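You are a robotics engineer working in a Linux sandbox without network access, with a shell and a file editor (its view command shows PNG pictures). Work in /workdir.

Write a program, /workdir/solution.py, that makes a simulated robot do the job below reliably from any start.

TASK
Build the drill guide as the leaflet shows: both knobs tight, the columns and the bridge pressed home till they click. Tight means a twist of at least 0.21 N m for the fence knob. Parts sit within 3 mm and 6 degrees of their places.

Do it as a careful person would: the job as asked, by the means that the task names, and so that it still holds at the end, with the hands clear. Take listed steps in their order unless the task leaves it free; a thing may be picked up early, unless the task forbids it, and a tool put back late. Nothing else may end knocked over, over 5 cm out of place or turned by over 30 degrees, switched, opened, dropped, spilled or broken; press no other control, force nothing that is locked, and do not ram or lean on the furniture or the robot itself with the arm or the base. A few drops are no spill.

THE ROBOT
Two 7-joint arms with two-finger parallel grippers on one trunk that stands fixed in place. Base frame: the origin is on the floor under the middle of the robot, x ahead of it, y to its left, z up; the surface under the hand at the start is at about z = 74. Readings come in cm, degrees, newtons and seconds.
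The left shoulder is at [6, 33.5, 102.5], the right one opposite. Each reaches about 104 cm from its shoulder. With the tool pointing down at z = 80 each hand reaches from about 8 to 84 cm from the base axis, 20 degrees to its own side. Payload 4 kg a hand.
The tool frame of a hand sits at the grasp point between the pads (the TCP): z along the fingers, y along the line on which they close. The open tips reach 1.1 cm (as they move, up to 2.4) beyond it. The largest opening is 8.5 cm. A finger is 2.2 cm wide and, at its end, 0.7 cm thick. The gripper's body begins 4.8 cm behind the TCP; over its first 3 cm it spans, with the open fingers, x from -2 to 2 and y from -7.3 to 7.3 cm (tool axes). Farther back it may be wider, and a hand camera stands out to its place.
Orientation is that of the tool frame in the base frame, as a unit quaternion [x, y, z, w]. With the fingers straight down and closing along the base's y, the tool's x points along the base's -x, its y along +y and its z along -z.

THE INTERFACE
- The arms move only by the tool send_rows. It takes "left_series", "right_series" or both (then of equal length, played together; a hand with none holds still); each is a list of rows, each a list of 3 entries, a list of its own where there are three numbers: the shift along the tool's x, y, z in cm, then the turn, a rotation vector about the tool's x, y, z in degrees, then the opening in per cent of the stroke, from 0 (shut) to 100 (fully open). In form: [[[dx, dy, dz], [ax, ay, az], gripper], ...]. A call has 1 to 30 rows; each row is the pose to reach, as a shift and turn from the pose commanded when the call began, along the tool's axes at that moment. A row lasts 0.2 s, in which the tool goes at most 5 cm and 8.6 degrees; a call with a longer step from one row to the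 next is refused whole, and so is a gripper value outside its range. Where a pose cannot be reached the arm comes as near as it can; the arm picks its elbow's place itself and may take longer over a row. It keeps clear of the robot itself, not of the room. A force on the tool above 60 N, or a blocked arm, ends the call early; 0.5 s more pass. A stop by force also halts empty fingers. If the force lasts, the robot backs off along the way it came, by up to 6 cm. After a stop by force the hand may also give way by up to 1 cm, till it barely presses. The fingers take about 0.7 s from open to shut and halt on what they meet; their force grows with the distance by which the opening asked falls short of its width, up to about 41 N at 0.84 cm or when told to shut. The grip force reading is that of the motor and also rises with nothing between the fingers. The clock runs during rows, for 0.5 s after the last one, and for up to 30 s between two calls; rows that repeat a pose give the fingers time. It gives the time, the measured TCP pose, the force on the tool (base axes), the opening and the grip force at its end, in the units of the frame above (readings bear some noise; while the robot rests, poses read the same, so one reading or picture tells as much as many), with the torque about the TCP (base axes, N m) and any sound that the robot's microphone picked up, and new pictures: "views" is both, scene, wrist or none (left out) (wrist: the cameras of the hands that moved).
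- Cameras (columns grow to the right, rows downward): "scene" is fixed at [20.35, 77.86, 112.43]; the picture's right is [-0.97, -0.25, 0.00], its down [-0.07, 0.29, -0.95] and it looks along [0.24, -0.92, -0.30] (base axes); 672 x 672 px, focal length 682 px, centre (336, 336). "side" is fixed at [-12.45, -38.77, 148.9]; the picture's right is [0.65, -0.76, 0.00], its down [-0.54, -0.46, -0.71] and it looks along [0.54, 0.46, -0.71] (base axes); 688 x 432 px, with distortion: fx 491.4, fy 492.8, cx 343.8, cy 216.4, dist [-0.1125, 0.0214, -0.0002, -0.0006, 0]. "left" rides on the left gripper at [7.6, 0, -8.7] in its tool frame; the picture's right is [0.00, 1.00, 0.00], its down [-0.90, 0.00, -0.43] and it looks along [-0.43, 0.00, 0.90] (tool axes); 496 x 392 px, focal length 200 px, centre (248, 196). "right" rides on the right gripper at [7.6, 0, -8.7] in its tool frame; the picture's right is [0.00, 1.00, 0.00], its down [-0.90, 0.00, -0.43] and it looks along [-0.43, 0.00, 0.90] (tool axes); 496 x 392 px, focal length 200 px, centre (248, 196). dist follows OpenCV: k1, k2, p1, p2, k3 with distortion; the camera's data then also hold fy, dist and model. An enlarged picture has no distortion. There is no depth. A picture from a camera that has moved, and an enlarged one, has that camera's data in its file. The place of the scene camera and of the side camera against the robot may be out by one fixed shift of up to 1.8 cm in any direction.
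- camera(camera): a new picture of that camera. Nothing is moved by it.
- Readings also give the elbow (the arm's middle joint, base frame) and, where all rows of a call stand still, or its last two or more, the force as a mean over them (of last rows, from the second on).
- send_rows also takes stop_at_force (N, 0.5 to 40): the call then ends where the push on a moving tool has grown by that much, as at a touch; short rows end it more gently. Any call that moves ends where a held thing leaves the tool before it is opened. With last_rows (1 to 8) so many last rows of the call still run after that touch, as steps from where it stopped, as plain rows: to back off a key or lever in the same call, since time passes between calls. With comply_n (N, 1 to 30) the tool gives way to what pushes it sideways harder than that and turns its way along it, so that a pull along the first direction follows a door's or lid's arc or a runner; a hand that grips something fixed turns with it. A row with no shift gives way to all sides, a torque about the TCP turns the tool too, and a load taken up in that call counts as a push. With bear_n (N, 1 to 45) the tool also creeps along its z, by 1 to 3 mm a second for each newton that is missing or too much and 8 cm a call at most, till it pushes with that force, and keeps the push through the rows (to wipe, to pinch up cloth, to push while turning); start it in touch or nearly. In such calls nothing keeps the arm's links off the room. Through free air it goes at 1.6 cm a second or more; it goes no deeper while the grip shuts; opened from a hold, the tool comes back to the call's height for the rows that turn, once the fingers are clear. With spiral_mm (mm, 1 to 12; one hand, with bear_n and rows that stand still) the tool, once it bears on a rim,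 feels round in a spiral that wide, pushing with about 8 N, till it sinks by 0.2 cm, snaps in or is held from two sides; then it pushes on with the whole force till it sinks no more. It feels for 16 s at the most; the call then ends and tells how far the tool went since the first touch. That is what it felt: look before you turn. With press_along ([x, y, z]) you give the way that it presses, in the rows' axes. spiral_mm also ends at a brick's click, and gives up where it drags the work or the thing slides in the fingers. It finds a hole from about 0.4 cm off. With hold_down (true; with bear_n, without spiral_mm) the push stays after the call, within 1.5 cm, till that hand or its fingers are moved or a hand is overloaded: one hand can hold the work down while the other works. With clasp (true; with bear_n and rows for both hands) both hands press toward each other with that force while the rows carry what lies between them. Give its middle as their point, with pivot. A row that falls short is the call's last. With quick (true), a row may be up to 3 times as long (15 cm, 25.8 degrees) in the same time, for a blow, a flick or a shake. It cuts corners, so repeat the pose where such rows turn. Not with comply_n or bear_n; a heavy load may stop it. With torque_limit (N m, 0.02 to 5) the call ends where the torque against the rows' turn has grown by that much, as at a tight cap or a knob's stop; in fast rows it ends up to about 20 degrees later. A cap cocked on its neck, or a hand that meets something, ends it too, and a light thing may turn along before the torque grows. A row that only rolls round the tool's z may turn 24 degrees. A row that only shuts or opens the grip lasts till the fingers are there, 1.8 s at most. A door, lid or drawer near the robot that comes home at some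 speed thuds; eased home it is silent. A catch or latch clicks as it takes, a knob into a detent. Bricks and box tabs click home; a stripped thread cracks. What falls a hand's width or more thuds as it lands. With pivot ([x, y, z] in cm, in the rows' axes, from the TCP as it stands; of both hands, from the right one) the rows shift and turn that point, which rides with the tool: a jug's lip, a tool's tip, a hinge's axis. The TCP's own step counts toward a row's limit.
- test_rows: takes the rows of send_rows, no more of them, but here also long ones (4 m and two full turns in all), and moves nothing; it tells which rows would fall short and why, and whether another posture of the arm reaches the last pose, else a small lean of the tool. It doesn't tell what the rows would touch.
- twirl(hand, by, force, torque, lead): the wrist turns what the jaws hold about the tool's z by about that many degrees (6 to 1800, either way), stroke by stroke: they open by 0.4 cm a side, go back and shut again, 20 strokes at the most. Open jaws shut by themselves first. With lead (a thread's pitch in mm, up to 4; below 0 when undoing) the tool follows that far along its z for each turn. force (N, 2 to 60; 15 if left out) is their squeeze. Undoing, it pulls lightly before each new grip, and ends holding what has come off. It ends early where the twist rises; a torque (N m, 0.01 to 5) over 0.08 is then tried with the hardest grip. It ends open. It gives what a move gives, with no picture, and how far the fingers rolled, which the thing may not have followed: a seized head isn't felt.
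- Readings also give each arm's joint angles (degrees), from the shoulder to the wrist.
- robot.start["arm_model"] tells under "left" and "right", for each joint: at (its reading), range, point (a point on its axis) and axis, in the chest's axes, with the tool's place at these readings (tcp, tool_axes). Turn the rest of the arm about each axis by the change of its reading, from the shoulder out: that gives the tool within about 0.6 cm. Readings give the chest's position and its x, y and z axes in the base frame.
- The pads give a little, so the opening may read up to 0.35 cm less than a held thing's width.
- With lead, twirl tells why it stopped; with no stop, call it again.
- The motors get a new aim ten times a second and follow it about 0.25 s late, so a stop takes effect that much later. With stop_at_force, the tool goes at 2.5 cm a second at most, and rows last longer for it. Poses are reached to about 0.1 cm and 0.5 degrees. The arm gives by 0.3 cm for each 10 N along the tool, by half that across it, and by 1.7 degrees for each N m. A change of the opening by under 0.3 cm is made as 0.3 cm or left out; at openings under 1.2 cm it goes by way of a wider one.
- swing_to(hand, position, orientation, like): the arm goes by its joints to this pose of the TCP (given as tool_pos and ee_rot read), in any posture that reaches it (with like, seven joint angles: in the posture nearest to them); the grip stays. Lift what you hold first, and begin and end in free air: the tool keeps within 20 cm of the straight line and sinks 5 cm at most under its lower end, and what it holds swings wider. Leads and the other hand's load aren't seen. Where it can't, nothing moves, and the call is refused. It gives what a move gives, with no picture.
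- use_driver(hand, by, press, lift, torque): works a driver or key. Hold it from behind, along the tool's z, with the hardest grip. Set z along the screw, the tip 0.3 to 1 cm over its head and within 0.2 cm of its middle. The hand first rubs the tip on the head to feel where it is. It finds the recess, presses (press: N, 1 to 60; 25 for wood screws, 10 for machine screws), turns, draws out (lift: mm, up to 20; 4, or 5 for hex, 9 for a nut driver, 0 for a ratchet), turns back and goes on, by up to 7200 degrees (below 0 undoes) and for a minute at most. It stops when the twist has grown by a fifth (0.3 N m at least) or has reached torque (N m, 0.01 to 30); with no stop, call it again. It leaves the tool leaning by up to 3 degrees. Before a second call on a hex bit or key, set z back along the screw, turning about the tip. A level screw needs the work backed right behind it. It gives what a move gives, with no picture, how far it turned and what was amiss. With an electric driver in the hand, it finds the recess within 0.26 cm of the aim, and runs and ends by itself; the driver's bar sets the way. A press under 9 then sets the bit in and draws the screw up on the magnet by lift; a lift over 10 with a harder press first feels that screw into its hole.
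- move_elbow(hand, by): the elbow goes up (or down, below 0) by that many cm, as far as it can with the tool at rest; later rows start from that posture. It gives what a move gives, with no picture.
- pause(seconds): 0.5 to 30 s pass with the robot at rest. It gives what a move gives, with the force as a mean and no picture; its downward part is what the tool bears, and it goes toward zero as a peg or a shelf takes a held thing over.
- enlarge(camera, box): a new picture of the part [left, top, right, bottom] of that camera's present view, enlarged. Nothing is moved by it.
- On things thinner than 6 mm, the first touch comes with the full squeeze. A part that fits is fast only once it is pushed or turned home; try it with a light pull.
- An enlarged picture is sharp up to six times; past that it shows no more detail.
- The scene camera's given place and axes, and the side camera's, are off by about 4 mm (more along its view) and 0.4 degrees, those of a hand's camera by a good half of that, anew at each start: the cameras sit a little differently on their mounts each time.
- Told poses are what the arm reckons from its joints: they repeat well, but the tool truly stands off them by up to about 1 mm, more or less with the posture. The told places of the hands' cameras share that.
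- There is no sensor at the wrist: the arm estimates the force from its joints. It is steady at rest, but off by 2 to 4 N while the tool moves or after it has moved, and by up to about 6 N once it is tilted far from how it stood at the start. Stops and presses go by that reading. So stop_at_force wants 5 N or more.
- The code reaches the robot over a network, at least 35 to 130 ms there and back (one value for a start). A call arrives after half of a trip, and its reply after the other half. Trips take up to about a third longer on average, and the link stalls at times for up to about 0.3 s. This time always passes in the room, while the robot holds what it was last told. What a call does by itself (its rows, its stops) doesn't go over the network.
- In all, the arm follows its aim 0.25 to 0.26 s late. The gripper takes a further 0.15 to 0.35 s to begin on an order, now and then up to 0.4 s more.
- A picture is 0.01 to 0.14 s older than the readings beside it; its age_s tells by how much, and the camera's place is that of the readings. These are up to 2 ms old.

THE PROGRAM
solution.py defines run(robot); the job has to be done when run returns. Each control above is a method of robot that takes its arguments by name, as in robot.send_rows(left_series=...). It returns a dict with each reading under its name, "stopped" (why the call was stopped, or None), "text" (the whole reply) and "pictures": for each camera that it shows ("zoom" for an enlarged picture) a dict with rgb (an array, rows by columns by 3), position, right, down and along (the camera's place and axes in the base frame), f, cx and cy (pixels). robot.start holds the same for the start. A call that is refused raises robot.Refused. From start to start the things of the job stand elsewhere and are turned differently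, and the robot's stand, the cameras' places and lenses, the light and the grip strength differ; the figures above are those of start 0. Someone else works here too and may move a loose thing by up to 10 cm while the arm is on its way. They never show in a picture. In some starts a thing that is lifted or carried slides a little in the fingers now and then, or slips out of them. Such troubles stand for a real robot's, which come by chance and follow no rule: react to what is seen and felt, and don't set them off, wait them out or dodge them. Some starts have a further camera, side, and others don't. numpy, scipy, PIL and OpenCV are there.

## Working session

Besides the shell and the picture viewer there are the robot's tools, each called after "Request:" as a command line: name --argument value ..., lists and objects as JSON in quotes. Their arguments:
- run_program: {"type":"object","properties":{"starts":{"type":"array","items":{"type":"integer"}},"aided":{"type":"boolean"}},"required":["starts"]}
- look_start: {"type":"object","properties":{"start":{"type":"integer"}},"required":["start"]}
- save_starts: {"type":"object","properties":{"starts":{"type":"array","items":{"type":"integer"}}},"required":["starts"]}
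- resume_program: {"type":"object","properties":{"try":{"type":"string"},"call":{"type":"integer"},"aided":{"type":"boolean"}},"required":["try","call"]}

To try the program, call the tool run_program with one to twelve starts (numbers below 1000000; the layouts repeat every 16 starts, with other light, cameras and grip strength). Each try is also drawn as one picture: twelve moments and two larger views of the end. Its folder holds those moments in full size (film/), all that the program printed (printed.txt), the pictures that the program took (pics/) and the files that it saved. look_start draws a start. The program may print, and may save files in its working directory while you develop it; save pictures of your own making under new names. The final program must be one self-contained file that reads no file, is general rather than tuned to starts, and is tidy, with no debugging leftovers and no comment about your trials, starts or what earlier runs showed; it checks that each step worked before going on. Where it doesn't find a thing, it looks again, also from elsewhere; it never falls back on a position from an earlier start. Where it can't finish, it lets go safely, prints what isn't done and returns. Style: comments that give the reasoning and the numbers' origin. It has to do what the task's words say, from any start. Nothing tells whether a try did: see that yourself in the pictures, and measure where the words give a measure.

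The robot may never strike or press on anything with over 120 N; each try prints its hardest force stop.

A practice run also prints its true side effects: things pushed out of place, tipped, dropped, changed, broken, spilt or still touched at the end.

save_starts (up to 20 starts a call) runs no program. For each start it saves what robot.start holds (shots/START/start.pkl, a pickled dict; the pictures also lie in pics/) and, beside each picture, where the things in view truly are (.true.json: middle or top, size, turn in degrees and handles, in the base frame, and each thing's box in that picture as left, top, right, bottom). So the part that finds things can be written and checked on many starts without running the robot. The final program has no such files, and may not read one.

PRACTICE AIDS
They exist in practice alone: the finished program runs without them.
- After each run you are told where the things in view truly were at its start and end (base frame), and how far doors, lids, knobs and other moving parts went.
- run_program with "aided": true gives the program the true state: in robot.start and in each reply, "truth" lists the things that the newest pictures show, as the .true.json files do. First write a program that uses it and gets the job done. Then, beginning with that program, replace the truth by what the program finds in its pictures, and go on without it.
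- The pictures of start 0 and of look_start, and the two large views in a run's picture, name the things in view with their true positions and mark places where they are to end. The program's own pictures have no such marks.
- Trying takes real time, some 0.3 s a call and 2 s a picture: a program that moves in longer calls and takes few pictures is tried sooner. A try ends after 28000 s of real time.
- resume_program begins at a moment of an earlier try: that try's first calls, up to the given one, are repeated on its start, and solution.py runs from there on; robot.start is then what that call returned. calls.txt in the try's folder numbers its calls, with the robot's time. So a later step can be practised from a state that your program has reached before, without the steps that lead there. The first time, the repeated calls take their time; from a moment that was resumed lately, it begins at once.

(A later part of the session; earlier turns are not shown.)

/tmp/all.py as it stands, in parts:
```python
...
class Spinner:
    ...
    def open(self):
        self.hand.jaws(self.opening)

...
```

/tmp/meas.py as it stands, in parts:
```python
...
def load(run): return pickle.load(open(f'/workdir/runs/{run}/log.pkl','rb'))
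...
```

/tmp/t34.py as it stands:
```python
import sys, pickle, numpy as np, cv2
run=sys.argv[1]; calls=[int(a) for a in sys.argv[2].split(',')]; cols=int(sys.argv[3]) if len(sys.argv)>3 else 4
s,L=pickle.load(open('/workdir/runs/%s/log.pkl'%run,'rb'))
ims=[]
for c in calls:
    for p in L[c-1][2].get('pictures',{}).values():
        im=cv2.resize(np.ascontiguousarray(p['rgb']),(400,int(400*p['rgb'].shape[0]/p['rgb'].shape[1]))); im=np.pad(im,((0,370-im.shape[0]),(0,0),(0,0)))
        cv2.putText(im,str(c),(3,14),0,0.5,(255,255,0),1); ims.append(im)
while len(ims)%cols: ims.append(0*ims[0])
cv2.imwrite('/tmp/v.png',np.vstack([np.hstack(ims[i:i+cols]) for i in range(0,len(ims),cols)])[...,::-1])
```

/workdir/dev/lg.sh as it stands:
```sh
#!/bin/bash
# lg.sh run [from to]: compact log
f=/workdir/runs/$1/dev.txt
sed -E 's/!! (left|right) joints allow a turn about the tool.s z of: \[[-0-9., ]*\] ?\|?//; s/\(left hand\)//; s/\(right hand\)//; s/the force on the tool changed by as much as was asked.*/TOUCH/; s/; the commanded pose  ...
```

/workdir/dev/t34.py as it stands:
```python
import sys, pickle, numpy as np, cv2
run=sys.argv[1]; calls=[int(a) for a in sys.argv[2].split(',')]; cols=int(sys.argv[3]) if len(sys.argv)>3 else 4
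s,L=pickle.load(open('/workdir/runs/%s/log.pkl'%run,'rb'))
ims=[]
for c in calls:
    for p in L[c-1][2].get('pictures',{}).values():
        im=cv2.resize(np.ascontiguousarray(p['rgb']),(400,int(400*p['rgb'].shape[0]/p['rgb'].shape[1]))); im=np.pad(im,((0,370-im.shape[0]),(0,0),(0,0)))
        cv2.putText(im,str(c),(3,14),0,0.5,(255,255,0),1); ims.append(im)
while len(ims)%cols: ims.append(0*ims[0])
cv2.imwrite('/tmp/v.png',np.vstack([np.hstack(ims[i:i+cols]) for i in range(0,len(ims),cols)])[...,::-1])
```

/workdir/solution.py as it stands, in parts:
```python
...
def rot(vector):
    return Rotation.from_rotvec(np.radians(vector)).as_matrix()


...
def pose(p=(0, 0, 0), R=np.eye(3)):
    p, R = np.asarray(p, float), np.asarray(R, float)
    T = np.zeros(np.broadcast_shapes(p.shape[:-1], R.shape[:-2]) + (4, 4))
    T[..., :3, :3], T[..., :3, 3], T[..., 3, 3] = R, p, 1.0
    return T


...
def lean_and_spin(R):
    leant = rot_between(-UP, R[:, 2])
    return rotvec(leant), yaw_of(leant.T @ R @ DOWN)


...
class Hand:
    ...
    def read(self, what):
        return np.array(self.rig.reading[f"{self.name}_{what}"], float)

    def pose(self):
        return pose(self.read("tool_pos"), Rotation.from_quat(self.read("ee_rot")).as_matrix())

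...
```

Request:
run_program --starts '[100,101,102,103,106,107]' --aided true

```text
start 100: the program ran to its end; ended at 899 s after 490 calls; force stops 0; side effects: none; picture: runs/031_start100/film.png
truly, at the start (base frame, cm): drill bush middle [40.2, 11.9, 76.3], turned -128.0 degrees; edge fence middle [34.2, 7.7, 75.8], turned 91.0 degrees; spring seat middle [47.1, 35.3, 75.7], turned -23.0 degrees; return spring middle [55.9, 33.7, 78.2], turned 63.0 degrees; spring seat middle [49.0, 22.0, 75.7], turned 137.0 degrees; return spring middle [49.5, 30.2, 78.2], turned 68.0 degrees; guide carriage middle [65.6, -14.6, 80.6], turned 109.0 degrees; depth stop middle [35.6, -1.6, 78.2], turned -64.0 degrees; stop ring middle [41.6, 21.7, 75.8], turned 12.0 degrees; fence knob middle [33.6, -9.3, 76.2], turned -165.0 degrees; guide column middle [61.5, 32.0, 83.5], turned 90.0 degrees; fence knob middle [57.3, -17.9, 76.2], turned -170.0 degrees; guide column middle [61.5, 25.5, 83.5], turned 90.0 degrees; top bridge middle [48.8, -13.0, 76.0], turned -90.0 degrees; guide base middle [52.5, 7.0, 77.1], turned -90.0 degrees; guide parts board middle [49.0, 7.0, 78.0], turned -90.0 degrees
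truly, at the end (base frame, cm): drill bush middle [54.4, 6.2, 76.4], turned 93.0 degrees; edge fence middle [48.0, 6.4, 76.5], turned -91.0 degrees; spring seat middle [54.4, 11.7, 79.5], turned 83.0 degrees; return spring middle [54.3, 11.7, 83.0], turned 28.0 degrees; spring seat middle [54.2, 0.7, 79.5], turned -70.0 degrees; return spring middle [54.1, 0.7, 83.0], turned 82.0 degrees; guide carriage middle [53.4, 6.2, 86.3], turned -91.0 degrees; depth stop middle [51.5, 8.8, 87.5], turned 86.0 degrees; stop ring middle [54.2, 0.7, 89.6], turned -95.0 degrees; fence knob middle [48.4, 2.8, 79.2], turned -84.0 degrees; guide column middle [54.4, 11.7, 84.7], turned -56.0 degrees; fence knob middle [48.6, 9.8, 79.2], turned -19.0 degrees; guide column middle [54.2, 0.7, 84.7], turned -66.0 degrees; top bridge middle [55.8, 6.2, 92.7], turned -91.0 degrees; blue work t-shirt middle [54.9, 50.6, 79.0], its own corners (two of the hem, then the upper outer ends) [[50.6, 40.8, 74.6], [52.5, 44.0, 74.5], [58.9, 41.0, 77.4], [57.4, 41.0, 74.8]], the middle of its top edge [57.0, 56.5, 82.2], 12% lying open; folded blue work t-shirt middle [50.4, -39.9, 76.9], turned -89.0 degrees
knob: the knob has left the fingers
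knob: the knob has left the fingers
knob: the base is no longer where it was seen
column: the column has left the fingers
spring: the spring has left the fingers
spring: the spring has left the fingers
The drill guide is built.

start 101: the program ran to its end; ended at 2246 s after 1131 calls; force stops 0; side effects: none; picture: runs/031_start101/film.png
truly, at the start (base frame, cm): drill bush middle [54.4, 28.4, 75.3], turned 0.0 degrees; edge fence middle [32.6, -3.0, 76.5], turned -90.0 degrees; spring seat middle [58.8, 8.5, 75.7], turned 113.0 degrees; return spring middle [50.8, 20.3, 78.2], turned 16.0 degrees; spring seat middle [37.1, 7.0, 75.7], turned 79.0 degrees; return spring middle [45.9, 18.9, 78.2], turned 140.0 degrees; guide carriage middle [54.1, -23.0, 81.0], turned -90.0 degrees; depth stop middle [28.3, -14.5, 78.2], turned 156.0 degrees; stop ring middle [36.6, 23.1, 75.8], turned -128.0 degrees; fence knob middle [58.7, -10.2, 76.2], turned -14.0 degrees; guide column middle [56.5, 22.0, 83.5], turned 90.0 degrees; fence knob middle [60.2, -2.8, 76.2], turned -47.0 degrees; guide column middle [56.5, 15.5, 83.5], turned 90.0 degrees; top bridge middle [43.8, -23.0, 76.0], turned -90.0 degrees; guide base middle [47.5, -3.0, 77.1], turned -90.0 degrees; guide parts board middle [44.0, -3.0, 78.0], turned -90.0 degrees
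truly, at the end (base frame, cm): drill bush middle [49.0, -3.2, 76.4], turned -38.0 degrees; edge fence middle [42.6, -3.2, 76.5], turned -90.0 degrees; spring seat middle [49.0, 2.3, 79.5], turned 173.0 degrees; return spring middle [49.0, -8.6, 83.0], turned 170.0 degrees; spring seat middle [48.9, -8.7, 79.5], turned -47.0 degrees; return spring middle [49.0, 2.3, 83.0], turned 14.0 degrees; guide carriage middle [48.1, -3.2, 86.3], turned -91.0 degrees; depth stop middle [46.2, -0.6, 87.5], turned 147.0 degrees; stop ring middle [49.0, -8.7, 89.6], turned 81.0 degrees; fence knob middle [43.2, 0.3, 79.2], turned -83.0 degrees; guide column middle [49.0, 2.3, 84.7], turned -63.0 degrees; fence knob middle [43.1, -6.7, 79.2], turned 151.0 degrees; guide column middle [48.9, -8.7, 84.7], turned -60.0 degrees; top bridge middle [50.4, -3.2, 92.7], turned -90.0 degrees; earplug box middle [42.5, -41.5, 79.1], turned -98.0 degrees; folded blue work t-shirt middle [45.4, -49.9, 76.9], turned -89.0 degrees
fence: the fence has left the fingers
bush: the bush has left the fingers
knob: the knob has left the fingers
spring seat: the spring seat has left the fingers
spring: the spring has left the fingers
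spring: the spring has left the fingers
carriage: the carriage has left the fingers
depth stop: the depth stop has left the fingers
The drill guide is built.

start 102: the program ran to its end; ended at 720 s after 304 calls; force stops 0; side effects: none; picture: runs/031_start102/film.png
truly, at the start (base frame, cm): drill bush middle [29.3, 12.0, 76.4], turned 75.0 degrees; edge fence middle [29.2, 1.2, 76.5], turned 89.0 degrees; spring seat middle [32.0, 29.9, 75.7], turned 173.0 degrees; return spring middle [44.7, 24.9, 78.2], turned 2.0 degrees; spring seat middle [28.8, 23.0, 75.7], turned 50.0 degrees; return spring middle [42.0, 19.4, 78.2], turned -125.0 degrees; guide carriage middle [53.5, -15.3, 80.6], turned -121.0 degrees; depth stop middle [24.3, -17.6, 78.2], turned 105.0 degrees; stop ring middle [51.5, 11.3, 75.8], turned -175.0 degrees; fence knob middle [22.6, 9.6, 76.2], turned -3.0 degrees; guide column middle [51.5, 27.0, 83.5], turned 90.0 degrees; fence knob middle [23.9, -4.8, 76.2], turned -70.0 degrees; guide column middle [51.5, 20.5, 83.5], turned 90.0 degrees; top bridge middle [38.8, -18.0, 76.0], turned -90.0 degrees; blue work t-shirt middle [44.9, 45.7, 79.0], its own corners (two of the hem, then the upper outer ends) [[40.6, 35.8, 74.6], [42.4, 39.0, 74.5], [48.9, 36.0, 77.4], [47.4, 36.0, 74.8]], the middle of its top edge [47.0, 51.6, 82.2], 12% lying open; guide base middle [42.5, 2.0, 77.1], turned -90.0 degrees
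truly, at the end (base frame, cm): drill bush middle [29.3, 11.9, 76.4], turned 75.0 degrees; edge fence middle [29.3, -11.1, 76.3], turned -105.0 degrees; spring seat middle [32.0, 29.9, 75.7], turned 173.0 degrees; return spring middle [44.7, 24.9, 78.2], turned 2.0 degrees; spring seat middle [28.8, 23.0, 75.7], turned 50.0 degrees; return spring middle [42.0, 19.4, 78.2], turned -125.0 degrees; guide carriage middle [53.5, -15.3, 80.6], turned -121.0 degrees; depth stop middle [24.3, -17.6, 78.2], turned 105.0 degrees; stop ring middle [51.5, 11.3, 75.8], turned -175.0 degrees; fence knob middle [22.6, 9.6, 76.2], turned -3.0 degrees; guide column middle [51.5, 27.0, 83.5], turned 90.0 degrees; fence knob middle [23.9, -4.8, 76.2], turned -70.0 degrees; guide column middle [51.5, 20.5, 83.5], turned 90.0 degrees; top bridge middle [38.8, -18.0, 76.0], turned -90.0 degrees; blue work t-shirt middle [44.9, 45.7, 79.0], its own corners (two of the hem, then the upper outer ends) [[40.6, 35.8, 74.6], [42.4, 39.0, 74.5], [48.9, 36.0, 77.4], [47.4, 36.0, 74.8]], the middle of its top edge [47.0, 51.6, 82.2], 12% lying open; grey laundry tub middle [45.5, 46.0, 78.2], turned -90.0 degrees
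fence: the fence has left the fingers
Stopped: the fence is not in its place. Not done: fence, bush, knob, knob, column, column, spring seat, spring seat, spring, spring, carriage, stop ring, depth stop, bridge

start 103: the program ran to its end; ended at 626 s after 283 calls; force stops 0; side effects: none; picture: runs/031_start103/film.png
truly, at the start (base frame, cm): drill bush middle [57.7, 22.7, 75.2], turned 168.0 degrees; edge fence middle [35.2, 2.6, 76.5], turned 91.0 degrees; spring seat middle [56.9, -3.3, 75.7], turned 11.0 degrees; return spring middle [49.2, 15.3, 78.2], turned 31.0 degrees; spring seat middle [34.5, 20.5, 75.7], turned 9.0 degrees; return spring middle [44.8, 10.1, 78.2], turned -80.0 degrees; guide carriage middle [60.3, -14.2, 80.6], turned 82.0 degrees; depth stop middle [28.9, -29.8, 78.2], turned -72.0 degrees; stop ring middle [29.2, 8.9, 75.8], turned -142.0 degrees; fence knob middle [51.3, -21.3, 76.2], turned -31.0 degrees; guide column middle [56.5, 17.0, 83.5], turned 90.0 degrees; fence knob middle [36.6, -24.4, 76.2], turned -12.0 degrees; guide column middle [56.5, 10.5, 83.5], turned 90.0 degrees; top bridge middle [43.9, -28.9, 76.0], turned -90.0 degrees; guide base middle [47.5, -8.0, 77.1], turned -90.0 degrees; guide parts board middle [44.0, -8.0, 78.0], turned -90.0 degrees
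truly, at the end (base frame, cm): drill bush middle [57.7, 22.7, 75.2], turned 168.0 degrees; edge fence middle [39.7, 5.7, 76.3], turned -105.0 degrees; spring seat middle [56.9, -3.3, 75.7], turned 11.0 degrees; return spring middle [49.2, 15.3, 78.2], turned 31.0 degrees; spring seat middle [34.5, 20.5, 75.7], turned 9.0 degrees; return spring middle [44.8, 10.1, 78.2], turned -80.0 degrees; guide carriage middle [60.3, -14.2, 80.6], turned 82.0 degrees; depth stop middle [28.9, -29.8, 78.2], turned -72.0 degrees; stop ring middle [29.2, 8.9, 75.8], turned -142.0 degrees; fence knob middle [51.3, -21.3, 76.2], turned -31.0 degrees; guide column middle [56.5, 17.0, 83.5], turned 90.0 degrees; fence knob middle [36.6, -24.4, 76.2], turned -12.0 degrees; guide column middle [56.5, 10.5, 83.5], turned 90.0 degrees; top bridge middle [43.9, -28.9, 76.0], turned -90.0 degrees; earplug box middle [42.5, -46.5, 79.1], turned -98.0 degrees; chalk reel middle [54.5, -46.6, 79.4], turned -78.0 degrees
fence: the fence has left the fingers
Stopped: the fence is not in its place. Not done: fence, bush, knob, knob, column, column, spring seat, spring seat, spring, spring, carriage, stop ring, depth stop, bridge

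start 106: the program ran to its end; ended at 2347 s after 1138 calls; force stops 0; side effects: none; picture: runs/031_start106/film.png
truly, at the start (base frame, cm): drill bush middle [26.3, 31.1, 76.3], turned -150.0 degrees; edge fence middle [27.6, 7.0, 76.5], turned -90.0 degrees; spring seat middle [50.9, 21.3, 75.7], turned -81.0 degrees; return spring middle [39.9, 32.5, 78.2], turned 36.0 degrees; spring seat middle [35.4, 21.9, 75.7], turned -135.0 degrees; return spring middle [44.2, 29.0, 78.2], turned -175.0 degrees; guide carriage middle [49.1, -13.0, 81.0], turned -90.0 degrees; depth stop middle [32.3, -19.8, 78.2], turned 100.0 degrees; stop ring middle [36.8, 26.9, 75.8], turned 37.0 degrees; fence knob middle [22.8, -2.5, 76.2], turned 164.0 degrees; guide column middle [51.5, 32.0, 83.5], turned 90.0 degrees; fence knob middle [29.6, -5.1, 76.2], turned 0.0 degrees; guide column middle [51.5, 25.5, 83.5], turned 90.0 degrees; top bridge middle [38.8, -13.0, 76.0], turned -90.0 degrees; guide base middle [42.5, 7.0, 77.1], turned -90.0 degrees; guide parts board middle [39.0, 7.0, 78.0], turned -90.0 degrees
truly, at the end (base frame, cm): drill bush middle [44.0, 7.0, 76.4], turned -82.0 degrees; edge fence middle [37.7, 6.9, 76.5], turned -89.0 degrees; spring seat middle [43.9, 12.4, 79.5], turned -90.0 degrees; return spring middle [43.9, 12.5, 83.0], turned 159.0 degrees; spring seat middle [40.7, 21.5, 75.7], turned -133.0 degrees; return spring middle [44.0, 1.5, 83.2], turned 36.0 degrees; guide carriage middle [43.1, 7.0, 86.4], turned -89.0 degrees; depth stop middle [32.3, -19.8, 78.2], turned 100.0 degrees; stop ring middle [44.0, 1.5, 79.6], turned -115.0 degrees; fence knob middle [38.2, 10.4, 79.2], turned 114.0 degrees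; guide column middle [43.9, 12.5, 84.7], turned -110.0 degrees; fence knob middle [38.2, 3.4, 79.2], turned -155.0 degrees; guide column middle [44.0, 1.5, 84.7], turned -27.0 degrees; top bridge middle [38.8, -13.5, 76.0], turned -92.0 degrees; blue work t-shirt middle [44.9, 50.6, 79.0], its own corners (two of the hem, then the upper outer ends) [[40.6, 40.8, 74.6], [42.5, 44.0, 74.5], [48.9, 41.0, 77.4], [47.4, 41.0, 74.8]], the middle of its top edge [47.0, 56.5, 82.2], 12% lying open; grey laundry tub middle [45.5, 51.0, 78.2], turned -90.0 degrees
fence: the fence has left the fingers
knob: the knob has left the fingers
column: the column has left the fingers
column: the column has left the fingers
spring seat: the spring seat is no longer where it was seen
spring seat: the spring seat has left the fingers
carriage: the carriage has left the fingers
carriage: the left hand stopped on its way (out of reach)
stop ring: the left hand stopped on its way (out of reach)
  the left hand stopped on its way (out of reach)
stop ring: the right hand stopped on its way (out of reach)
  the right hand stopped on its way (out of reach)
stop ring: the right hand stopped on its way (out of reach)
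  the right hand stopped on its way (out of reach)
stop ring: the right hand stopped on its way (out of reach)
  the right hand stopped on its way (out of reach)
stop ring: the right hand stopped on its way (out of reach)
  the right hand stopped on its way (out of reach)
stop ring: the right hand stopped on its way (out of reach)
  the right hand stopped on its way (out of reach)
stop ring: the right hand stopped on its way (out of reach)
  the right hand stopped on its way (out of reach)
stop ring: the right hand stopped on its way (out of reach)
  the right hand stopped on its way (out of reach)
stop ring: the right hand stopped on its way (out of reach)
stop ring: the right hand stopped on its way (out of reach)
  the right hand stopped on its way (out of reach)
stop ring: the right hand stopped on its way (out of reach)
stop ring: the right hand stopped on its way (out of reach)
stop ring: no stop ring is to be seen
stop ring: no stop ring is to be seen
Stopped: the stop ring is not in its place. Not done: stop ring, depth stop, bridge

start 107: the program ran to its end; ended at 2655 s after 1512 calls; force stops 0; side effects: none; picture: runs/031_start107/film.png
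truly, at the start (base frame, cm): drill bush middle [46.0, 11.0, 76.3], turned -176.0 degrees; edge fence middle [38.5, -9.2, 76.5], turned 107.0 degrees; spring seat middle [32.7, 3.7, 75.7], turned -85.0 degrees; return spring middle [52.4, 9.7, 78.2], turned 99.0 degrees; spring seat middle [51.7, 1.6, 75.7], turned 8.0 degrees; return spring middle [53.5, 5.5, 78.2], turned -90.0 degrees; guide carriage middle [64.6, -27.8, 80.6], turned 89.0 degrees; depth stop middle [33.0, -21.7, 78.2], turned -158.0 degrees; stop ring middle [38.5, 6.5, 75.8], turned -146.0 degrees; fence knob middle [41.0, -32.4, 76.2], turned 25.0 degrees; guide column middle [61.5, 12.0, 83.5], turned 90.0 degrees; fence knob middle [34.1, -35.3, 76.2], turned 54.0 degrees; guide column middle [61.5, 5.5, 83.5], turned 90.0 degrees; top bridge middle [48.8, -33.0, 76.0], turned -90.0 degrees; guide base middle [52.5, -13.0, 77.1], turned -90.0 degrees; guide parts board middle [49.0, -13.0, 78.0], turned -90.0 degrees
truly, at the end (base frame, cm): drill bush middle [59.4, -20.7, 76.4], turned -164.0 degrees; edge fence middle [54.3, -24.2, 76.5], turned -56.0 degrees; spring seat middle [56.4, -16.2, 79.5], turned 21.0 degrees; return spring middle [56.4, -16.1, 83.0], turned -8.0 degrees; spring seat middle [62.5, -25.3, 79.5], turned -2.0 degrees; return spring middle [62.5, -25.2, 83.0], turned -51.0 degrees; guide carriage middle [58.8, -21.2, 86.3], turned -56.0 degrees; depth stop middle [55.8, -20.1, 87.5], turned 86.0 degrees; stop ring middle [62.6, -25.2, 89.6], turned 130.0 degrees; fence knob middle [56.6, -26.8, 79.2], turned 15.0 degrees; guide column middle [56.4, -16.1, 84.7], turned -33.0 degrees; fence knob middle [52.7, -21.0, 79.2], turned 73.0 degrees; guide column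 middle [62.5, -25.2, 84.7], turned -53.0 degrees; top bridge middle [49.2, -30.6, 76.0], turned -90.0 degrees; earplug box middle [47.6, -51.8, 79.1], turned -98.0 degrees; chalk reel middle [59.6, -51.8, 79.4], turned -78.0 degrees
fence: the fence has left the fingers
knob: the knob has left the fingers
column: the column has left the fingers
column: the column has left the fingers
spring: the spring has left the fingers
depth stop: the depth stop has left the fingers
bridge: the bridge has left the fingers
bridge: the base is no longer where it was seen
bridge: the base is no longer where it was seen
bridge: the bridge doesn't go in
bridge: the bridge doesn't go in
bridge: the bridge doesn't go in
bridge: the bridge doesn't go in
bridge: the bridge doesn't go in
bridge: the bridge doesn't go in
Stopped: the bridge is not in its place. Not done: bridge
```

```bash
cd /workdir/dev; ./lg.sh 031_start102 40 140 | grep -v " \. [lr] " | grep -v "^ *[a-z]" | cut -c1-190 | head -40; echo; ./lg.sh 031_start103 40 120 | grep -v " \. [lr] " | grep -E "DROP|inspect|plan_" | cut -c1-190 | head -12
```

```text
 43 112.0 inspect fence [-13.27 -0.64 1.79] tilt 6 yaw 179 score 0.63 ERR [0.02 0.12 0.03] tilt 6/6 from [-13.19 -0.75 1.72] 0.58 
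 43 112.0 plan_for left True cost 1.1 gap 0.80 drop 0.0 lean 6 0 held [-0.08 0.05 1.85] goal [-4.8 -0.01 0.2 ] 0 
 45 116.9 fit take 1 shift [ 0.03 -0.04 0.03] turn [0.73 0.12 0.08] support 0.74 ERR [0.06 0.08 0.06] tilt 6/6
 45 116.9 fit take 3 shift [ 0.01 -0.01 -0. ] turn [ 0.16 0.14 -0.02] support 0.63 ERR [0.03 0.11 0.03] tilt 6/6
 49 123.0 DROP fence [-5.51 -0.06 10.45]
 53 131.8 TROUBLE travel the fence has left the fingers 
 53 131.8 >> recover
 53 131.8 >> find_guide
 57 138.8 fit measure_guide 2 shift [ 0. 0.08 -0. ] turn [ 0. -0. 0.02] support 0.48 base [ 0. 0.08 -0. ] 0.1
 61 146.6 inspect fence [-11.16 1.07 1.31] tilt 175 yaw 177 score 0.43 ERR [-0.06 0.09 0.22] tilt 175/160 from [-5.6 -0.14 1.66] 1.00 
 67 158.7 inspect fence [-11.22 1.09 1.15] tilt 162 yaw 177 score 0.43 ERR [-0. 0.09 0.03] tilt 162/160 from [-11.16 1.07 1.31] 0.43 
 67 158.7 plan_for left False cost 2.1 gap 0.35 drop 0.0 lean 18 0 held [0.08 0.05 2.26] goal [-13.22 -13.15 2.19] 180 (9s)
 69 171.6 fit take 1 shift [ 0.02 -0.01 0.05] turn [-0.01 1.93 0. ] support 0.65 ERR [0.03 0.08 0.08] tilt 160/160
 69 171.6 fit take 4 shift [ 0. 0. -0.] turn [0.12 0.67 0.04] support 0.51 ERR [0. 0.09 0.03] tilt 161/160
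 73 177.6 >> lay_down
 75 180.2 fit measure_hold 1 shift [ 0.04 -0.05 -0.02] turn [-0.2 -0.16 -0.02] support 0.48 ERR [ 0.04 -0. 0.14] tilt 180/179
 75 180.2 fit measure_hold 1 shift [ 0.06 -0.06 -0.15] turn [-0.17 0.81 -0.23] support 0.56 ERR [ 0.06 -0.02 0.26] tilt 179/179
 86 204.2 inspect fence [-13.38 -13.3 0.53] tilt 180 yaw -165 score 0.56 ERR [ 0.05 -0.07 0.05] tilt 180/180 from [-13.29 -13.24 0.6 ] 1.00 
 86 204.2 plan_for left False cost 1.0 gap 0.80 drop 0.0 lean 0 0 held [0.08 0.05 1.93] goal [-13.22 -13.15 2.19] 180 (8s)
 89 221.3 fit take 1 shift [0.07 0.08 0.06] turn [0.76 0.21 0.06] support 0.62 ERR [0.11 0.01 0.1 ] tilt 179/180
 89 221.3 fit take 1 shift [0.06 0.08 0.02] turn [0.46 0.32 0.04] support 0.58 ERR [0.11 0.01 0.07] tilt 179/180
 93 227.4 >> lay_down
 95 229.3 fit measure_hold 1 shift [ 0.04 -0.04 -0.03] turn [-0.22 -0.12 -0.3 ] support 0.61 ERR [0.12 0.04 0.1 ] tilt 179/180
 95 229.3 fit measure_hold 1 shift [ 0.05 -0.04 -0.1 ] turn [-0.08 0.34 -0.24] support 0.62 ERR [0.12 0.03 0.18] tilt 180/180
 106 252.0 inspect fence [-13.22 -13.28 0.54] tilt 180 yaw -165 score 0.55 ERR [ 0.01 -0.05 0.06] tilt 180/180 from [-13.15 -13.23 0.6 ] 1.00 
 106 252.0 plan_for left False cost 1.0 gap 0.80 drop 0.0 lean 0 0 held [0.08 0.05 1.93] goal [-13.22 -13.15 2.19] 180 (8s)
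 109 269.4 fit take 1 shift [0.06 0.08 0.05] turn [ 0.7 -0.02 0.06] support 0.65 ERR [0.07 0.03 0.11] tilt 179/180
 109 269.4 fit take 1 shift [0.06 0.08 0.02] turn [0.3 0.14 0.07] support 0.61 ERR [0.06 0.03 0.08] tilt 180/180
 113 275.5 >> lay_down
 115 277.4 fit measure_hold 1 shift [-0.02 -0.06 -0.03] turn [-0.25 -0.12 -0.08] support 0.59 ERR [0.07 0.03 0.14] tilt 180/180
 115 277.4 fit measure_hold 1 shift [-0.01 -0.06 -0.09] turn [-0.16 0.36 -0.03] support 0.60 ERR [0.07 0.02 0.2 ] tilt 180/180
 125 299.5 inspect fence [-13.32 -13.25 0.55] tilt 180 yaw -165 score 0.54 ERR [ 0. -0.02 0.07] tilt 180/180 from [-13.29 -13.22 0.6 ] 1.00 
 125 299.5 plan_for left False cost 1.0 gap 0.80 drop 0.0 lean 0 0 held [0.08 0.05 1.93] goal [-13.22 -13.15 2.19] 180 (8s)
 128 316.7 fit take 1 shift [0.05 0.1 0.04] turn [ 0.7 -0.18 0.06] support 0.64 ERR [0.05 0.08 0.11] tilt 179/180
 128 316.7 fit take 1 shift [0.05 0.1 0.01] turn [0.21 0.06 0.06] support 0.61 ERR [0.05 0.08 0.08] tilt 180/180
 132 322.6 >> lay_down
 134 324.6 fit measure_hold 1 shift [ 0.03 -0.07 -0.03] turn [-0.27 -0.39 -0.11] support 0.59 ERR [0.07 0.05 0.08] tilt 180/179
 134 324.6 fit measure_hold 1 shift [ 0.04 -0.07 -0.11] turn [-0.19 0.16 -0.07] support 0.61 ERR [0.07 0.04 0.16] tilt 179/179

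 43 92.1 inspect fence [-12.3 10.66 1.82] tilt 6 yaw -179 score 0.75 ERR [-0.01 0.02 0.03] tilt 6/5 from [-12.21 10.65 1.69] 0.66 
 43 92.1 plan_for left True cost 0.9 gap 0.80 drop 0.0 lean 6 0 held [-0.08 0.05 1.85] goal [-4.8 -0.01 0.2 ] 0 
 49 101.8 DROP fence [-5.12 0.5 10.49]
 61 124.1 inspect fence [-10.18 1.34 0.56] tilt 180 yaw 168 score 0.78 ERR [-0.02 0.04 0.05] tilt 180/180 from [-4.91 0.25 1.58] 1.00 
 67 136.0 inspect fence [-10.16 1.35 0.59] tilt 180 yaw 168 score 0.68 ERR [-0. 0.05 0.08] tilt 180/180 from [-10.18 1.34 0.56] 0.78 
 67 136.0 plan_for left False cost 3.4 gap 0.30 drop 0.0 lean 0 0 held [0.08 0.05 2.26] goal [-7.83 13.63 2.14] 180 (9s)
 84 171.5 inspect fence [-7.87 13.48 0.56] tilt 180 yaw 165 score 0.72 ERR [-0. -0.02 0.05] tilt 180/180 from [-7.87 13.45 0.61] 1.00 
 84 171.5 plan_for left False cost 0.4 gap 0.80 drop 0.0 lean 0 0 held [0.08 0.05 1.93] goal [-7.83 13.63 2.14] 180 (12s)
 101 210.9 inspect fence [-7.93 13.54 0.52] tilt 180 yaw 165 score 0.80 ERR [0.04 0.04 0.01] tilt 180/180 from [-7.85 13.54 0.64] 1.00 
 101 210.9 plan_for left False cost 0.4 gap 0.80 drop 0.0 lean 0 0 held [0.08 0.05 1.93] goal [-7.83 13.63 2.14] 180 (12s)
 118 248.6 inspect fence [-7.97 13.53 0.53] tilt 180 yaw 165 score 0.80 ERR [-0.01 0.03 0.02] tilt 180/180 from [-7.95 13.54 0.58] 1.00 
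 118 248.6 plan_for left False cost 0.4 gap 0.80 drop 0.0 lean 0 0 held [0.08 0.05 1.93] goal [-7.83 13.63 2.14] 180 (12s)
```

```bash
cd /workdir/dev; n=$(grep -n ">> do bridge" ../runs/031_start107/dev.txt | cut -d: -f2 | awk '{print $1}'); ./lg.sh 031_start107 $n $((n+110)) | grep -v "^ *[a-z]" | grep -v -E " \. [lr] .*\] *$" | sed -E 's/\[[-0-9, ]*\] !!/!!/' | cut -c1-175 | head -70
```

```text
 895 1703.2 fit measure_guide 1 shift [-0.04 -0.06 -0. ] turn [ 0. -0. 0.13] support 0.53 base [-0.04 -0.14 -0.02] 0.5
 895 1703.2 scored sits 1 0.63 shift [ 0.03 0.03 -0.11] turn 1.2 ERR [-0.01 -0.14 -0.11] tilt 1/0
 895 1703.2 sits depth stop True 
 895 1703.2 >> do bridge
 899 1711.4 inspect bridge [ -3.33 -20.04 0.86] tilt 0 yaw -0 score 0.61 ERR [-0.03 -0.02 0.05] tilt 0/0 from [ -3.37 -20.03 0.85] 0.70 
 899 1711.4 plan_for right True cost 0.3 gap 0.80 drop 0.0 lean 0 0 held [-0.02 -1.54 1.76] goal [ 1.46 -0.13 16.78] 0 
 901 1716.7 fit take 1 shift [-0.02 0.02 0.01] turn [-0.05 0.01 -0.01] support 0.68 ERR [-0.05 -0. 0.06] tilt 0/0
 901 1716.7 fit take 3 shift [-0. 0. 0.02] turn [ 0.06 -0.11 0. ] support 0.64 ERR [-0.03 -0.01 0.07] tilt 0/0
 905 1722.2 DROP bridge [ 1.12 -11.31 21.31]
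 907 1724.4 . r 1 [ 1.15 -11.37 21.38] F [0.6, -0.1, -2.8] Mz -0.07 w 2.84 0.0 [-20, 38, -54, 84, 31, 74, 53] heard: thud
 909 1727.7 TROUBLE travel the bridge has left the fingers 
 909 1727.7 >> recover
 909 1727.7 >> find_guide
 913 1736.1 fit measure_guide 2 shift [-0.03 0.01 0. ] turn [-0. 0. -0.08] support 0.52 base [-0.07 -0.13 -0.02] 0.4
 917 1743.4 inspect bridge [ -8.25 -13.33 0.78] tilt 0 yaw -132 score 0.63 ERR [-0.1 -0.06 -0.03] tilt 0/180 from [ -0.39 -11.38 0.79] 1.00 
 923 1754.2 inspect bridge [ -8.17 -13.34 0.84] tilt 0 yaw -132 score 0.72 ERR [-0.01 -0.07 0.03] tilt 0/180 from [ -8.25 -13.33 0.78] 0.63 
 923 1754.2 plan_for right True cost 0.6 gap 0.80 drop 0.0 lean 7 8 held [-0.03 -1.54 1.76] goal [ 1.43 -0.12 16.78] 0 
 925 1760.7 fit take 1 shift [-0.03 0.05 -0.01] turn [0.06 0.26 0.23] support 0.64 ERR [-0.04 -0.02 0.02] tilt 0/180
 925 1760.7 fit take 4 shift [-0. 0.01 0.02] turn [-0.04 0.11 0.01] support 0.65 ERR [-0.01 -0.06 0.05] tilt 0/180
 932 1771.2 fit measure_hold 2 shift [-0.15 -0.03 -0.01] turn [-0.16 -0.03 -0.21] support 0.73 ERR [-0.09 0.01 0.1 ] tilt 0/180
 932 1771.2 fit measure_hold 2 shift [-0.15 -0.03 -0.03] turn [-0.15 -0.01 -0.15] support 0.73 ERR [-0.09 0.01 0.11] tilt 0/180
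 932 1771.2 fit measure_guide 2 shift [ 0.16 0.21 -0. ] turn [-0. 0. -0.44] support 0.18 base [ 0.1 0.08 -0.02] -0.0
 932 1771.2 TROUBLE insert the base is no longer where it was seen 
 932 1771.2 >> recover
 932 1771.2 >> lay_down
 934 1776.8 fit measure_hold 1 shift [-0.02 0.03 -0.01] turn [0.06 0.19 0.45] support 0.29 ERR [-0.12 0.13 -0.02] tilt 0/172
 934 1776.8 fit measure_hold 1 shift [ 0.04 0.03 -0.27] turn [0.12 6.33 0.39] support 0.58 ERR [-0.05 0.07 0.23] tilt 6/172
 934 1776.8 fit measure_hold 1 shift [0. 0.01 0.15] turn [-0.02 0.86 0.48] support 0.28 ERR [-0.26 0.29 -0.08] tilt 15/172
 934 1776.8 fit measure_hold 1 shift [-0.15 0.05 -0.07] turn [ 0.17 -7.61 0.12] support 0.73 ERR [-0.06 0.05 0.02] tilt 8/172
 938 1784.8 >> find_guide
 942 1796.8 fit measure_guide 2 shift [0.21 0.38 0. ] turn [ 0. 0. -1.09] support 0.17 base [ 0.14 0.25 -0.02] -0.7
 946 1804.5 find_base 0.30 [ 53.5 -11.94 75.16] 8.7 (6s)
 946 1804.5 fit measure_guide 4 shift [0.01 0.01 0.01] turn [-0.02 0. -0.07] support 0.56 base [ 1.02 1.07 -0.05] 8.7
 950 1818.9 inspect bridge [ -8.22 -13.49 0.83] tilt 0 yaw -132 score 0.72 ERR [-0.07 -0.01 0.02] tilt 0/180 from [ -8.17 -13.42 1. ] 1.00 
 950 1818.9 plan_for right True cost 0.6 gap 0.80 drop 0.0 lean 0 0 held [0.02 1.54 1.76] goal [ 2.51 1.3 16.75] 0 
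 952 1824.3 fit take 1 shift [ 0.03 -0.01 0.01] turn [0.02 0.01 0.19] support 0.68 ERR [-0.04 -0.03 0.02] tilt 0/180
 952 1824.3 fit take 3 shift [ 0.01 -0. 0.01] turn [ 0.09 -0.01 0.04] support 0.65 ERR [-0.06 -0.02 0.03] tilt 0/180
 960 1837.7 fit measure_hold 2 shift [ 0.09 -0.02 0.01] turn [ 0.02 -0.28 -0.27] support 0.75 ERR [-0.06 0.03 0.09] tilt 0/180
 960 1837.7 fit measure_hold 2 shift [ 0.09 -0.02 0.03] turn [ 0.03 -0.32 -0.22] support 0.75 ERR [-0.06 0.03 0.08] tilt 0/180
 960 1837.7 fit measure_guide 2 shift [ 0.24 0.26 -0. ] turn [ 0. -0. -0.69] support 0.24 base [ 1.27 1.32 -0.05] 8.0
 960 1837.7 TROUBLE insert the base is no longer where it was seen 
 960 1837.7 >> recover
 960 1837.7 >> lay_down
 963 1846.0 fit measure_hold 1 shift [0.04 0.01 0. ] turn [-0.01 -0.63 0.12] support 0.30 ERR [-0.21 0.11 -0.03] tilt 1/169
 963 1846.0 fit measure_hold 1 shift [-0.17 -0.02 -0.04] turn [-0.19 11.14 0.21] support 0.75 ERR [-0.08 -0.05 0.01] tilt 11/169
 963 1846.0 fit measure_hold 1 shift [-0.26 0.01 -1.87] turn [ -0.09 -13.91 0.28] support 0.17 ERR [ 0.2 -0.26 1.86] tilt 30/169
 963 1846.0 fit measure_hold 1 shift [-0.25 -0. -0.15] turn [-0.04 -4.19 0.25] support 0.62 ERR [-0.16 0.05 0.18] tilt 12/169
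 965 1847.2 . r 18 {'saf': 6.0} [ -9.52 -14.45 2.67] F [0.1, 0.9, -1.8] Mz -0.15 w 1.84 31.3 [-20, 47, -53, 124, 74, 47, 52] stopped in row 18 : TOUCH
 968 1855.2 >> find_guide
 972 1863.6 fit measure_guide 2 shift [ 0.53 0.12 -0. ] turn [-0.01 0. 4.11] support 0.50 base [ 1.55 1.19 -0.05] 12.8
 976 1871.6 inspect bridge [ -8.19 -13.5 0.83] tilt 0 yaw -132 score 0.72 ERR [-0.04 -0.03 0.02] tilt 0/180 from [ -8.15 -13.51 0.91] 1.00 
 976 1871.6 plan_for right True cost 2.3 gap 0.80 drop 0.0 lean 0 0 held [-0.02 -1.54 1.76] goal [ 3.01 1.53 16.75] 0 
 978 1877.7 fit take 1 shift [-0.01 0.03 0.01] turn [0.22 0.19 0.27] support 0.62 ERR [-0.05 -0. 0.03] tilt 0/180
 978 1877.7 fit take 3 shift [-0. 0.01 0.02] turn [-0.04 -0.08 0.05] support 0.63 ERR [-0.04 -0.02 0.04] tilt 0/180
 985 1888.6 fit measure_hold 2 shift [-0.09 -0.03 0. ] turn [-0.21 -0.02 -0.08] support 0.75 ERR [-0.03 -0.05 0.01] tilt 0/180
 985 1888.6 fit measure_hold 2 shift [-0.09 -0.03 0. ] turn [-0.21 -0.03 -0.08] support 0.75 ERR [-0.03 -0.05 0. ] tilt 0/180
 985 1888.6 fit measure_guide 2 shift [ 0.31 0.43 -0. ] turn [-0. 0. 0.84] support 0.53 base [ 1.86 1.62 -0.05] 13.6
 985 1888.6 play_of [-0.01 -0. 0. ] 
 987 1890.3 . r 7 {'saf': 6.0} [ 6.62 2.96 20.41] F [1.6, 2.6, -0.4] Mz -0.03 w 1.84 30.7 [0, 53, -61, 61, 44, 86, 53] stopped in row 7 : TOUCH
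 988 1892.3 . r 4 {'saf': 6.0} [ 6.61 2.94 20.42] F [1.6, 1.6, -0.8] Mz -0.03 w 1.84 31.1 [0, 53, -60, 62, 44, 86, 53] stopped in row 4 : TOUCH
 991 1894.6 fit measure_hold 2 shift [0. 0.01 0. ] turn [-0.07 -0.08 0. ] support 0.76 ERR [-0.09 -0. 0.05] tilt 0/180
 991 1894.6 fit measure_hold 2 shift [0. 0.01 0. ] turn [-0.07 -0.1 -0. ] support 0.76 ERR [-0.09 -0.01 0.05] tilt 0/180
 991 1894.6 fit measure_guide 2 shift [ 0.01 0. -0. ] turn [-0. 0. 0.14] support 0.55 base [ 1.87 1.62 -0.05] 13.8
 991 1894.6 play_of [0. 0. 0.] 
 993 1896.3 . r 7 {'saf': 6.0} [ 6.66 2.84 20.42] F [0.3, 2.2, -0.5] Mz -0.09 w 1.84 31.0 [0, 53, -60, 62, 44, 86, 54] stopped in row 7 : TOUCH
 994 1898.3 . r 4 {'saf': 6.0} [ 6.66 2.84 20.42] F [0.2, 2.2, -0.5] Mz -0.09 w 1.84 31.1 [0, 53, -60, 62, 44, 86, 54] stopped in row 4 : TOUCH
 997 1900.8 fit measure_hold 2 shift [-0.03 0.01 -0. ] turn [-0.11 -0.11 0.09] support 0.75 ERR [-0.03 -0.04 0.05] tilt 0/180
 997 1900.8 fit measure_hold 2 shift [-0.03 0.01 -0. ] turn [-0.1 -0.11 0.1 ] support 0.75 ERR [-0.03 -0.04 0.05] tilt 0/180
 997 1900.8 fit measure_guide 2 shift [ 0.02 -0.01 -0. ] turn [-0. 0. 0.02] support 0.55 base [ 1.9 1.61 -0.05] 13.8
 997 1900.8 play_of [ 0. 0. -0.] 
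```

```bash
cd /workdir/dev; ./lg.sh 031_start107 924 931 | grep " \. [lr] " | cut -c1-175; ./lg.sh 031_start107 951 959 | grep " \. [lr] " | cut -c1-175; python - <<'EOF'
import pickle,numpy as np
s,log=pickle.load(open('/workdir/runs/031_start107/log.pkl','rb'))
for i in list(range(912,934))+list(range(949,961)):
    n,k,r=log[i]
    b=[t for t in r.get('truth') or [] if t['name']=='guide base']
    if b and r.get('pictures'): print(i+1,n,b[0]['centre'],b[0]['yaw'])
EOF
python t34.py 031_start107 915,917,919,921,923,925 3
```

```text
 924 1754.2 . r 26 [ -8.72 -14.96 5.77] F [1.9, 1.5, -0.5] Mz -0.09 w 3.4 0.0 [-12, 35, -21, 111, 10, 40, -56] 
 926 1760.7 . r 2 [ -8.73 -14.97 5.66] F [2.0, 1.8, -0.3] Mz -0.11 w 3.4 0.1 [-12, 35, -21, 111, 10, 39, -57] 
 927 1761.8 . r 8 {'saf': 6.0} [ -9.07 -14.71 2.64] F [2.2, 0.4, -0.2] Mz 0.0 w 3.4 0.1 [-10, 39, -19, 113, 11, 34, -58] 
 928 1763.9 . r 1 [ -9.07 -14.71 2.64] F [1.9, 0.4, -0.2] Mz -0.01 w 1.84 31.0 [-10, 39, -19, 113, 11, 34, -58] 
 929 1765.2 . r 2 [ -9.01 -14.66 4.63] F [0.4, 2.2, -2.8] Mz -0.13 w 1.84 30.9 [-11, 36, -20, 112, 10, 38, -57] 
 930 1766.2 . r 22 [ 4.88 0.1 21.66] F [0.0, 1.0, -1.3] Mz -0.06 w 1.84 30.6 [3, 47, -50, 64, 40, 88, 42] 
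 951 1818.9 . r 22 [ -9.29 -14.71 5.63] F [0.5, 1.5, 0.1] Mz 0.03 w 3.44 0.1 [-32, 50, -64, 116, 58, 54, 74] 
 953 1824.3 . r 2 [ -9.29 -14.7 5.61] F [0.5, 1.3, 0.1] Mz 0.03 w 3.44 0.0 [-32, 50, -64, 116, 58, 53, 74] 
 954 1825.4 . r 8 {'saf': 6.0} [ -9.29 -14.7 2.63] F [2.0, 0.6, -3.1] Mz -0.08 w 3.44 0.0 [-30, 52, -59, 118, 63, 50, 70] 
 955 1827.7 . r 1 [ -9.29 -14.71 2.63] F [1.4, 0.6, -2.9] Mz -0.09 w 1.84 30.9 [-30, 52, -59, 118, 63, 50, 70] 
 956 1829.0 . r 2 [ -9.3 -14.68 4.65] F [0.8, 3.4, -3.0] Mz -0.22 w 1.84 30.8 [-31, 50, -62, 117, 59, 52, 73] 
 957 1829.9 . r 30 [ 5.39 1.15 23.36] F [1.5, 2.1, -1.2] Mz 0.05 w 1.84 31.1 [13, 38, -16, 64, 10, 78, -102] 
 958 1836.5 . r 3 [ 5.93 1.8 21.7 ] F [0.0, 2.0, -1.2] Mz 0.0 w 1.84 30.8 [15, 39, -14, 64, 9, 76, -109] 
913 enlarge [52.5, -13.1, 77.1] -89.0
915 enlarge [52.5, -13.1, 77.1] -89.0
917 enlarge [52.5, -13.1, 77.1] -89.0
919 enlarge [52.5, -13.1, 77.1] -89.0
921 enlarge [52.5, -13.1, 77.1] -89.0
923 enlarge [52.5, -13.1, 77.1] -89.0
925 enlarge [52.5, -13.1, 77.1] -89.0
931 enlarge [53.5, -11.9, 77.1] -81.0
932 enlarge [53.5, -11.9, 77.1] -81.0
934 enlarge [53.5, -11.9, 77.1] -81.0
950 enlarge [53.5, -11.9, 77.1] -81.0
952 enlarge [53.5, -11.9, 77.1] -81.0
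959 enlarge [54.1, -11.8, 77.1] -77.0
960 enlarge [54.1, -11.8, 77.1] -77.0
```

View /tmp/v.png

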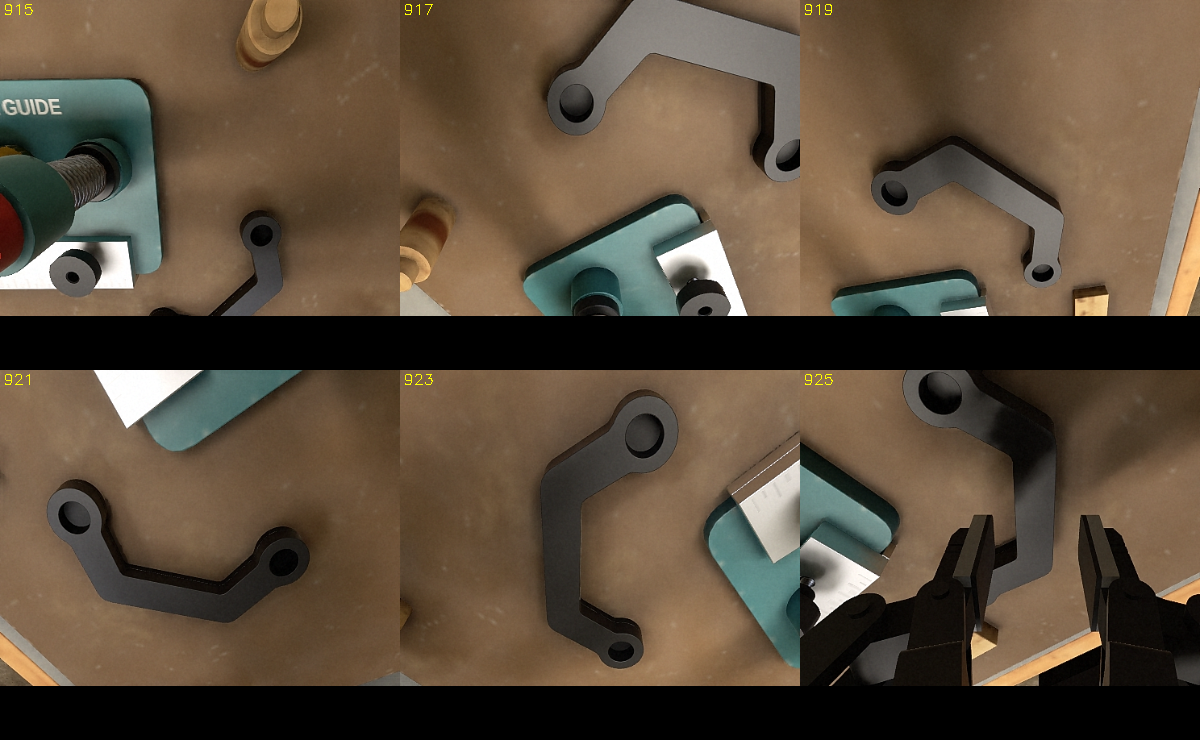

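```bash
cd /workdir/dev; cat > /tmp/t50.py <<'EOF'
import pickle,sys,numpy as np
G={'__name__':'offline'}; exec(open('/workdir/solution.py').read(),G); globals().update({k:v for k,v in G.items() if not k.startswith('__')})
s,log=pickle.load(open('/workdir/runs/031_start107/log.pkl','rb'))
B=np.array([52.5,-13.1,75.2])
for c in (930,957):
    r=log[c-2][2]; T0=pose(r['right_tool_pos'],Rotation.from_quat(r['right_ee_rot']).as_matrix())
    print(c, log[c-1][2]['clock']-r['clock'])
    for row in log[c-1][1]['right_series']:
        T=T0@pose(row[0],rot(row[1])); print(T[:3,3]-B, '%.0f'%lean_and_spin(T[:3,:3])[1], end=' | ')
    print()
EOF
python /tmp/t50.py
```

```text
930 5.0
[ -9.03 -14.57   7.13] 138 | [ -9.03 -14.58   9.62] 138 | [ -8.22 -13.71   9.62] 146 | [ -7.4  -12.84   9.82] 153 | [ -6.59 -11.97  10.5 ] 161 | [ -5.78 -11.1   10.79] 169 | [ -4.96 -10.24  12.95] 177 | [-4.15 -9.37 14.42] -175 | [-3.74 -8.95 16.85] -171 | [-3.34 -8.52 19.28] -168 | [-2.52 -7.67 23.28] -160 | [-1.71 -6.8  23.3 ] -152 | [-0.89 -5.93 23.31] -144 | [-0.08 -5.06 23.32] -136 | [ 0.73 -4.19 23.32] -129 | [ 1.55 -3.31 23.32] -121 | [ 2.36 -2.44 23.28] -113 | [ 3.17 -1.57 23.2 ] -105 | [ 3.99 -0.7  22.19] -97 | [ 4.8   0.17 22.16] -90 | [ 4.8   0.17 21.8 ] -90 | [ 4.8   0.17 21.8 ] -90 | 
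957 6.599999999999909
[ -9.31 -14.58   7.15] -42 | [ -9.3  -14.57   9.63] -42 | [ -8.76 -13.99   9.63] -50 | [ -8.22 -13.4    9.63] -58 | [ -7.68 -12.81   9.63] -65 | [ -7.14 -12.23   9.63] -73 | [ -6.6  -11.64   9.62] -81 | [ -6.06 -11.05   9.62] -89 | [ -5.52 -10.47   9.62] -97 | [-4.98 -9.88 10.14] -105 | [-4.42 -9.29 12.49] -113 | [-3.88 -8.7  12.49] -120 | [-3.34 -8.12 12.49] -128 | [-2.8  -7.53 12.57] -136 | [-2.26 -6.94 13.18] -144 | [-1.71 -6.35 15.36] -152 | [-1.43 -6.06 17.86] -156 | [-1.15 -5.76 20.36] -160 | [-0.6  -5.17 23.15] -167 | [-0.06 -4.59 23.15] -175 | [ 0.48 -4.   23.15] 177 | [ 1.02 -3.41 23.4 ] 169 | [ 1.56 -2.83 23.4 ] 161 | [ 2.1  -2.24 23.39] 153 | [ 2.64 -1.65 23.39] 146 | [ 3.18 -1.07 23.39] 138 | [ 3.72 -0.48 23.39] 130 | [ 4.27  0.11 23.38] 122 | [ 4.81  0.7  23.38] 114 | [ 5.35  1.28 23.38] 106 | 
```

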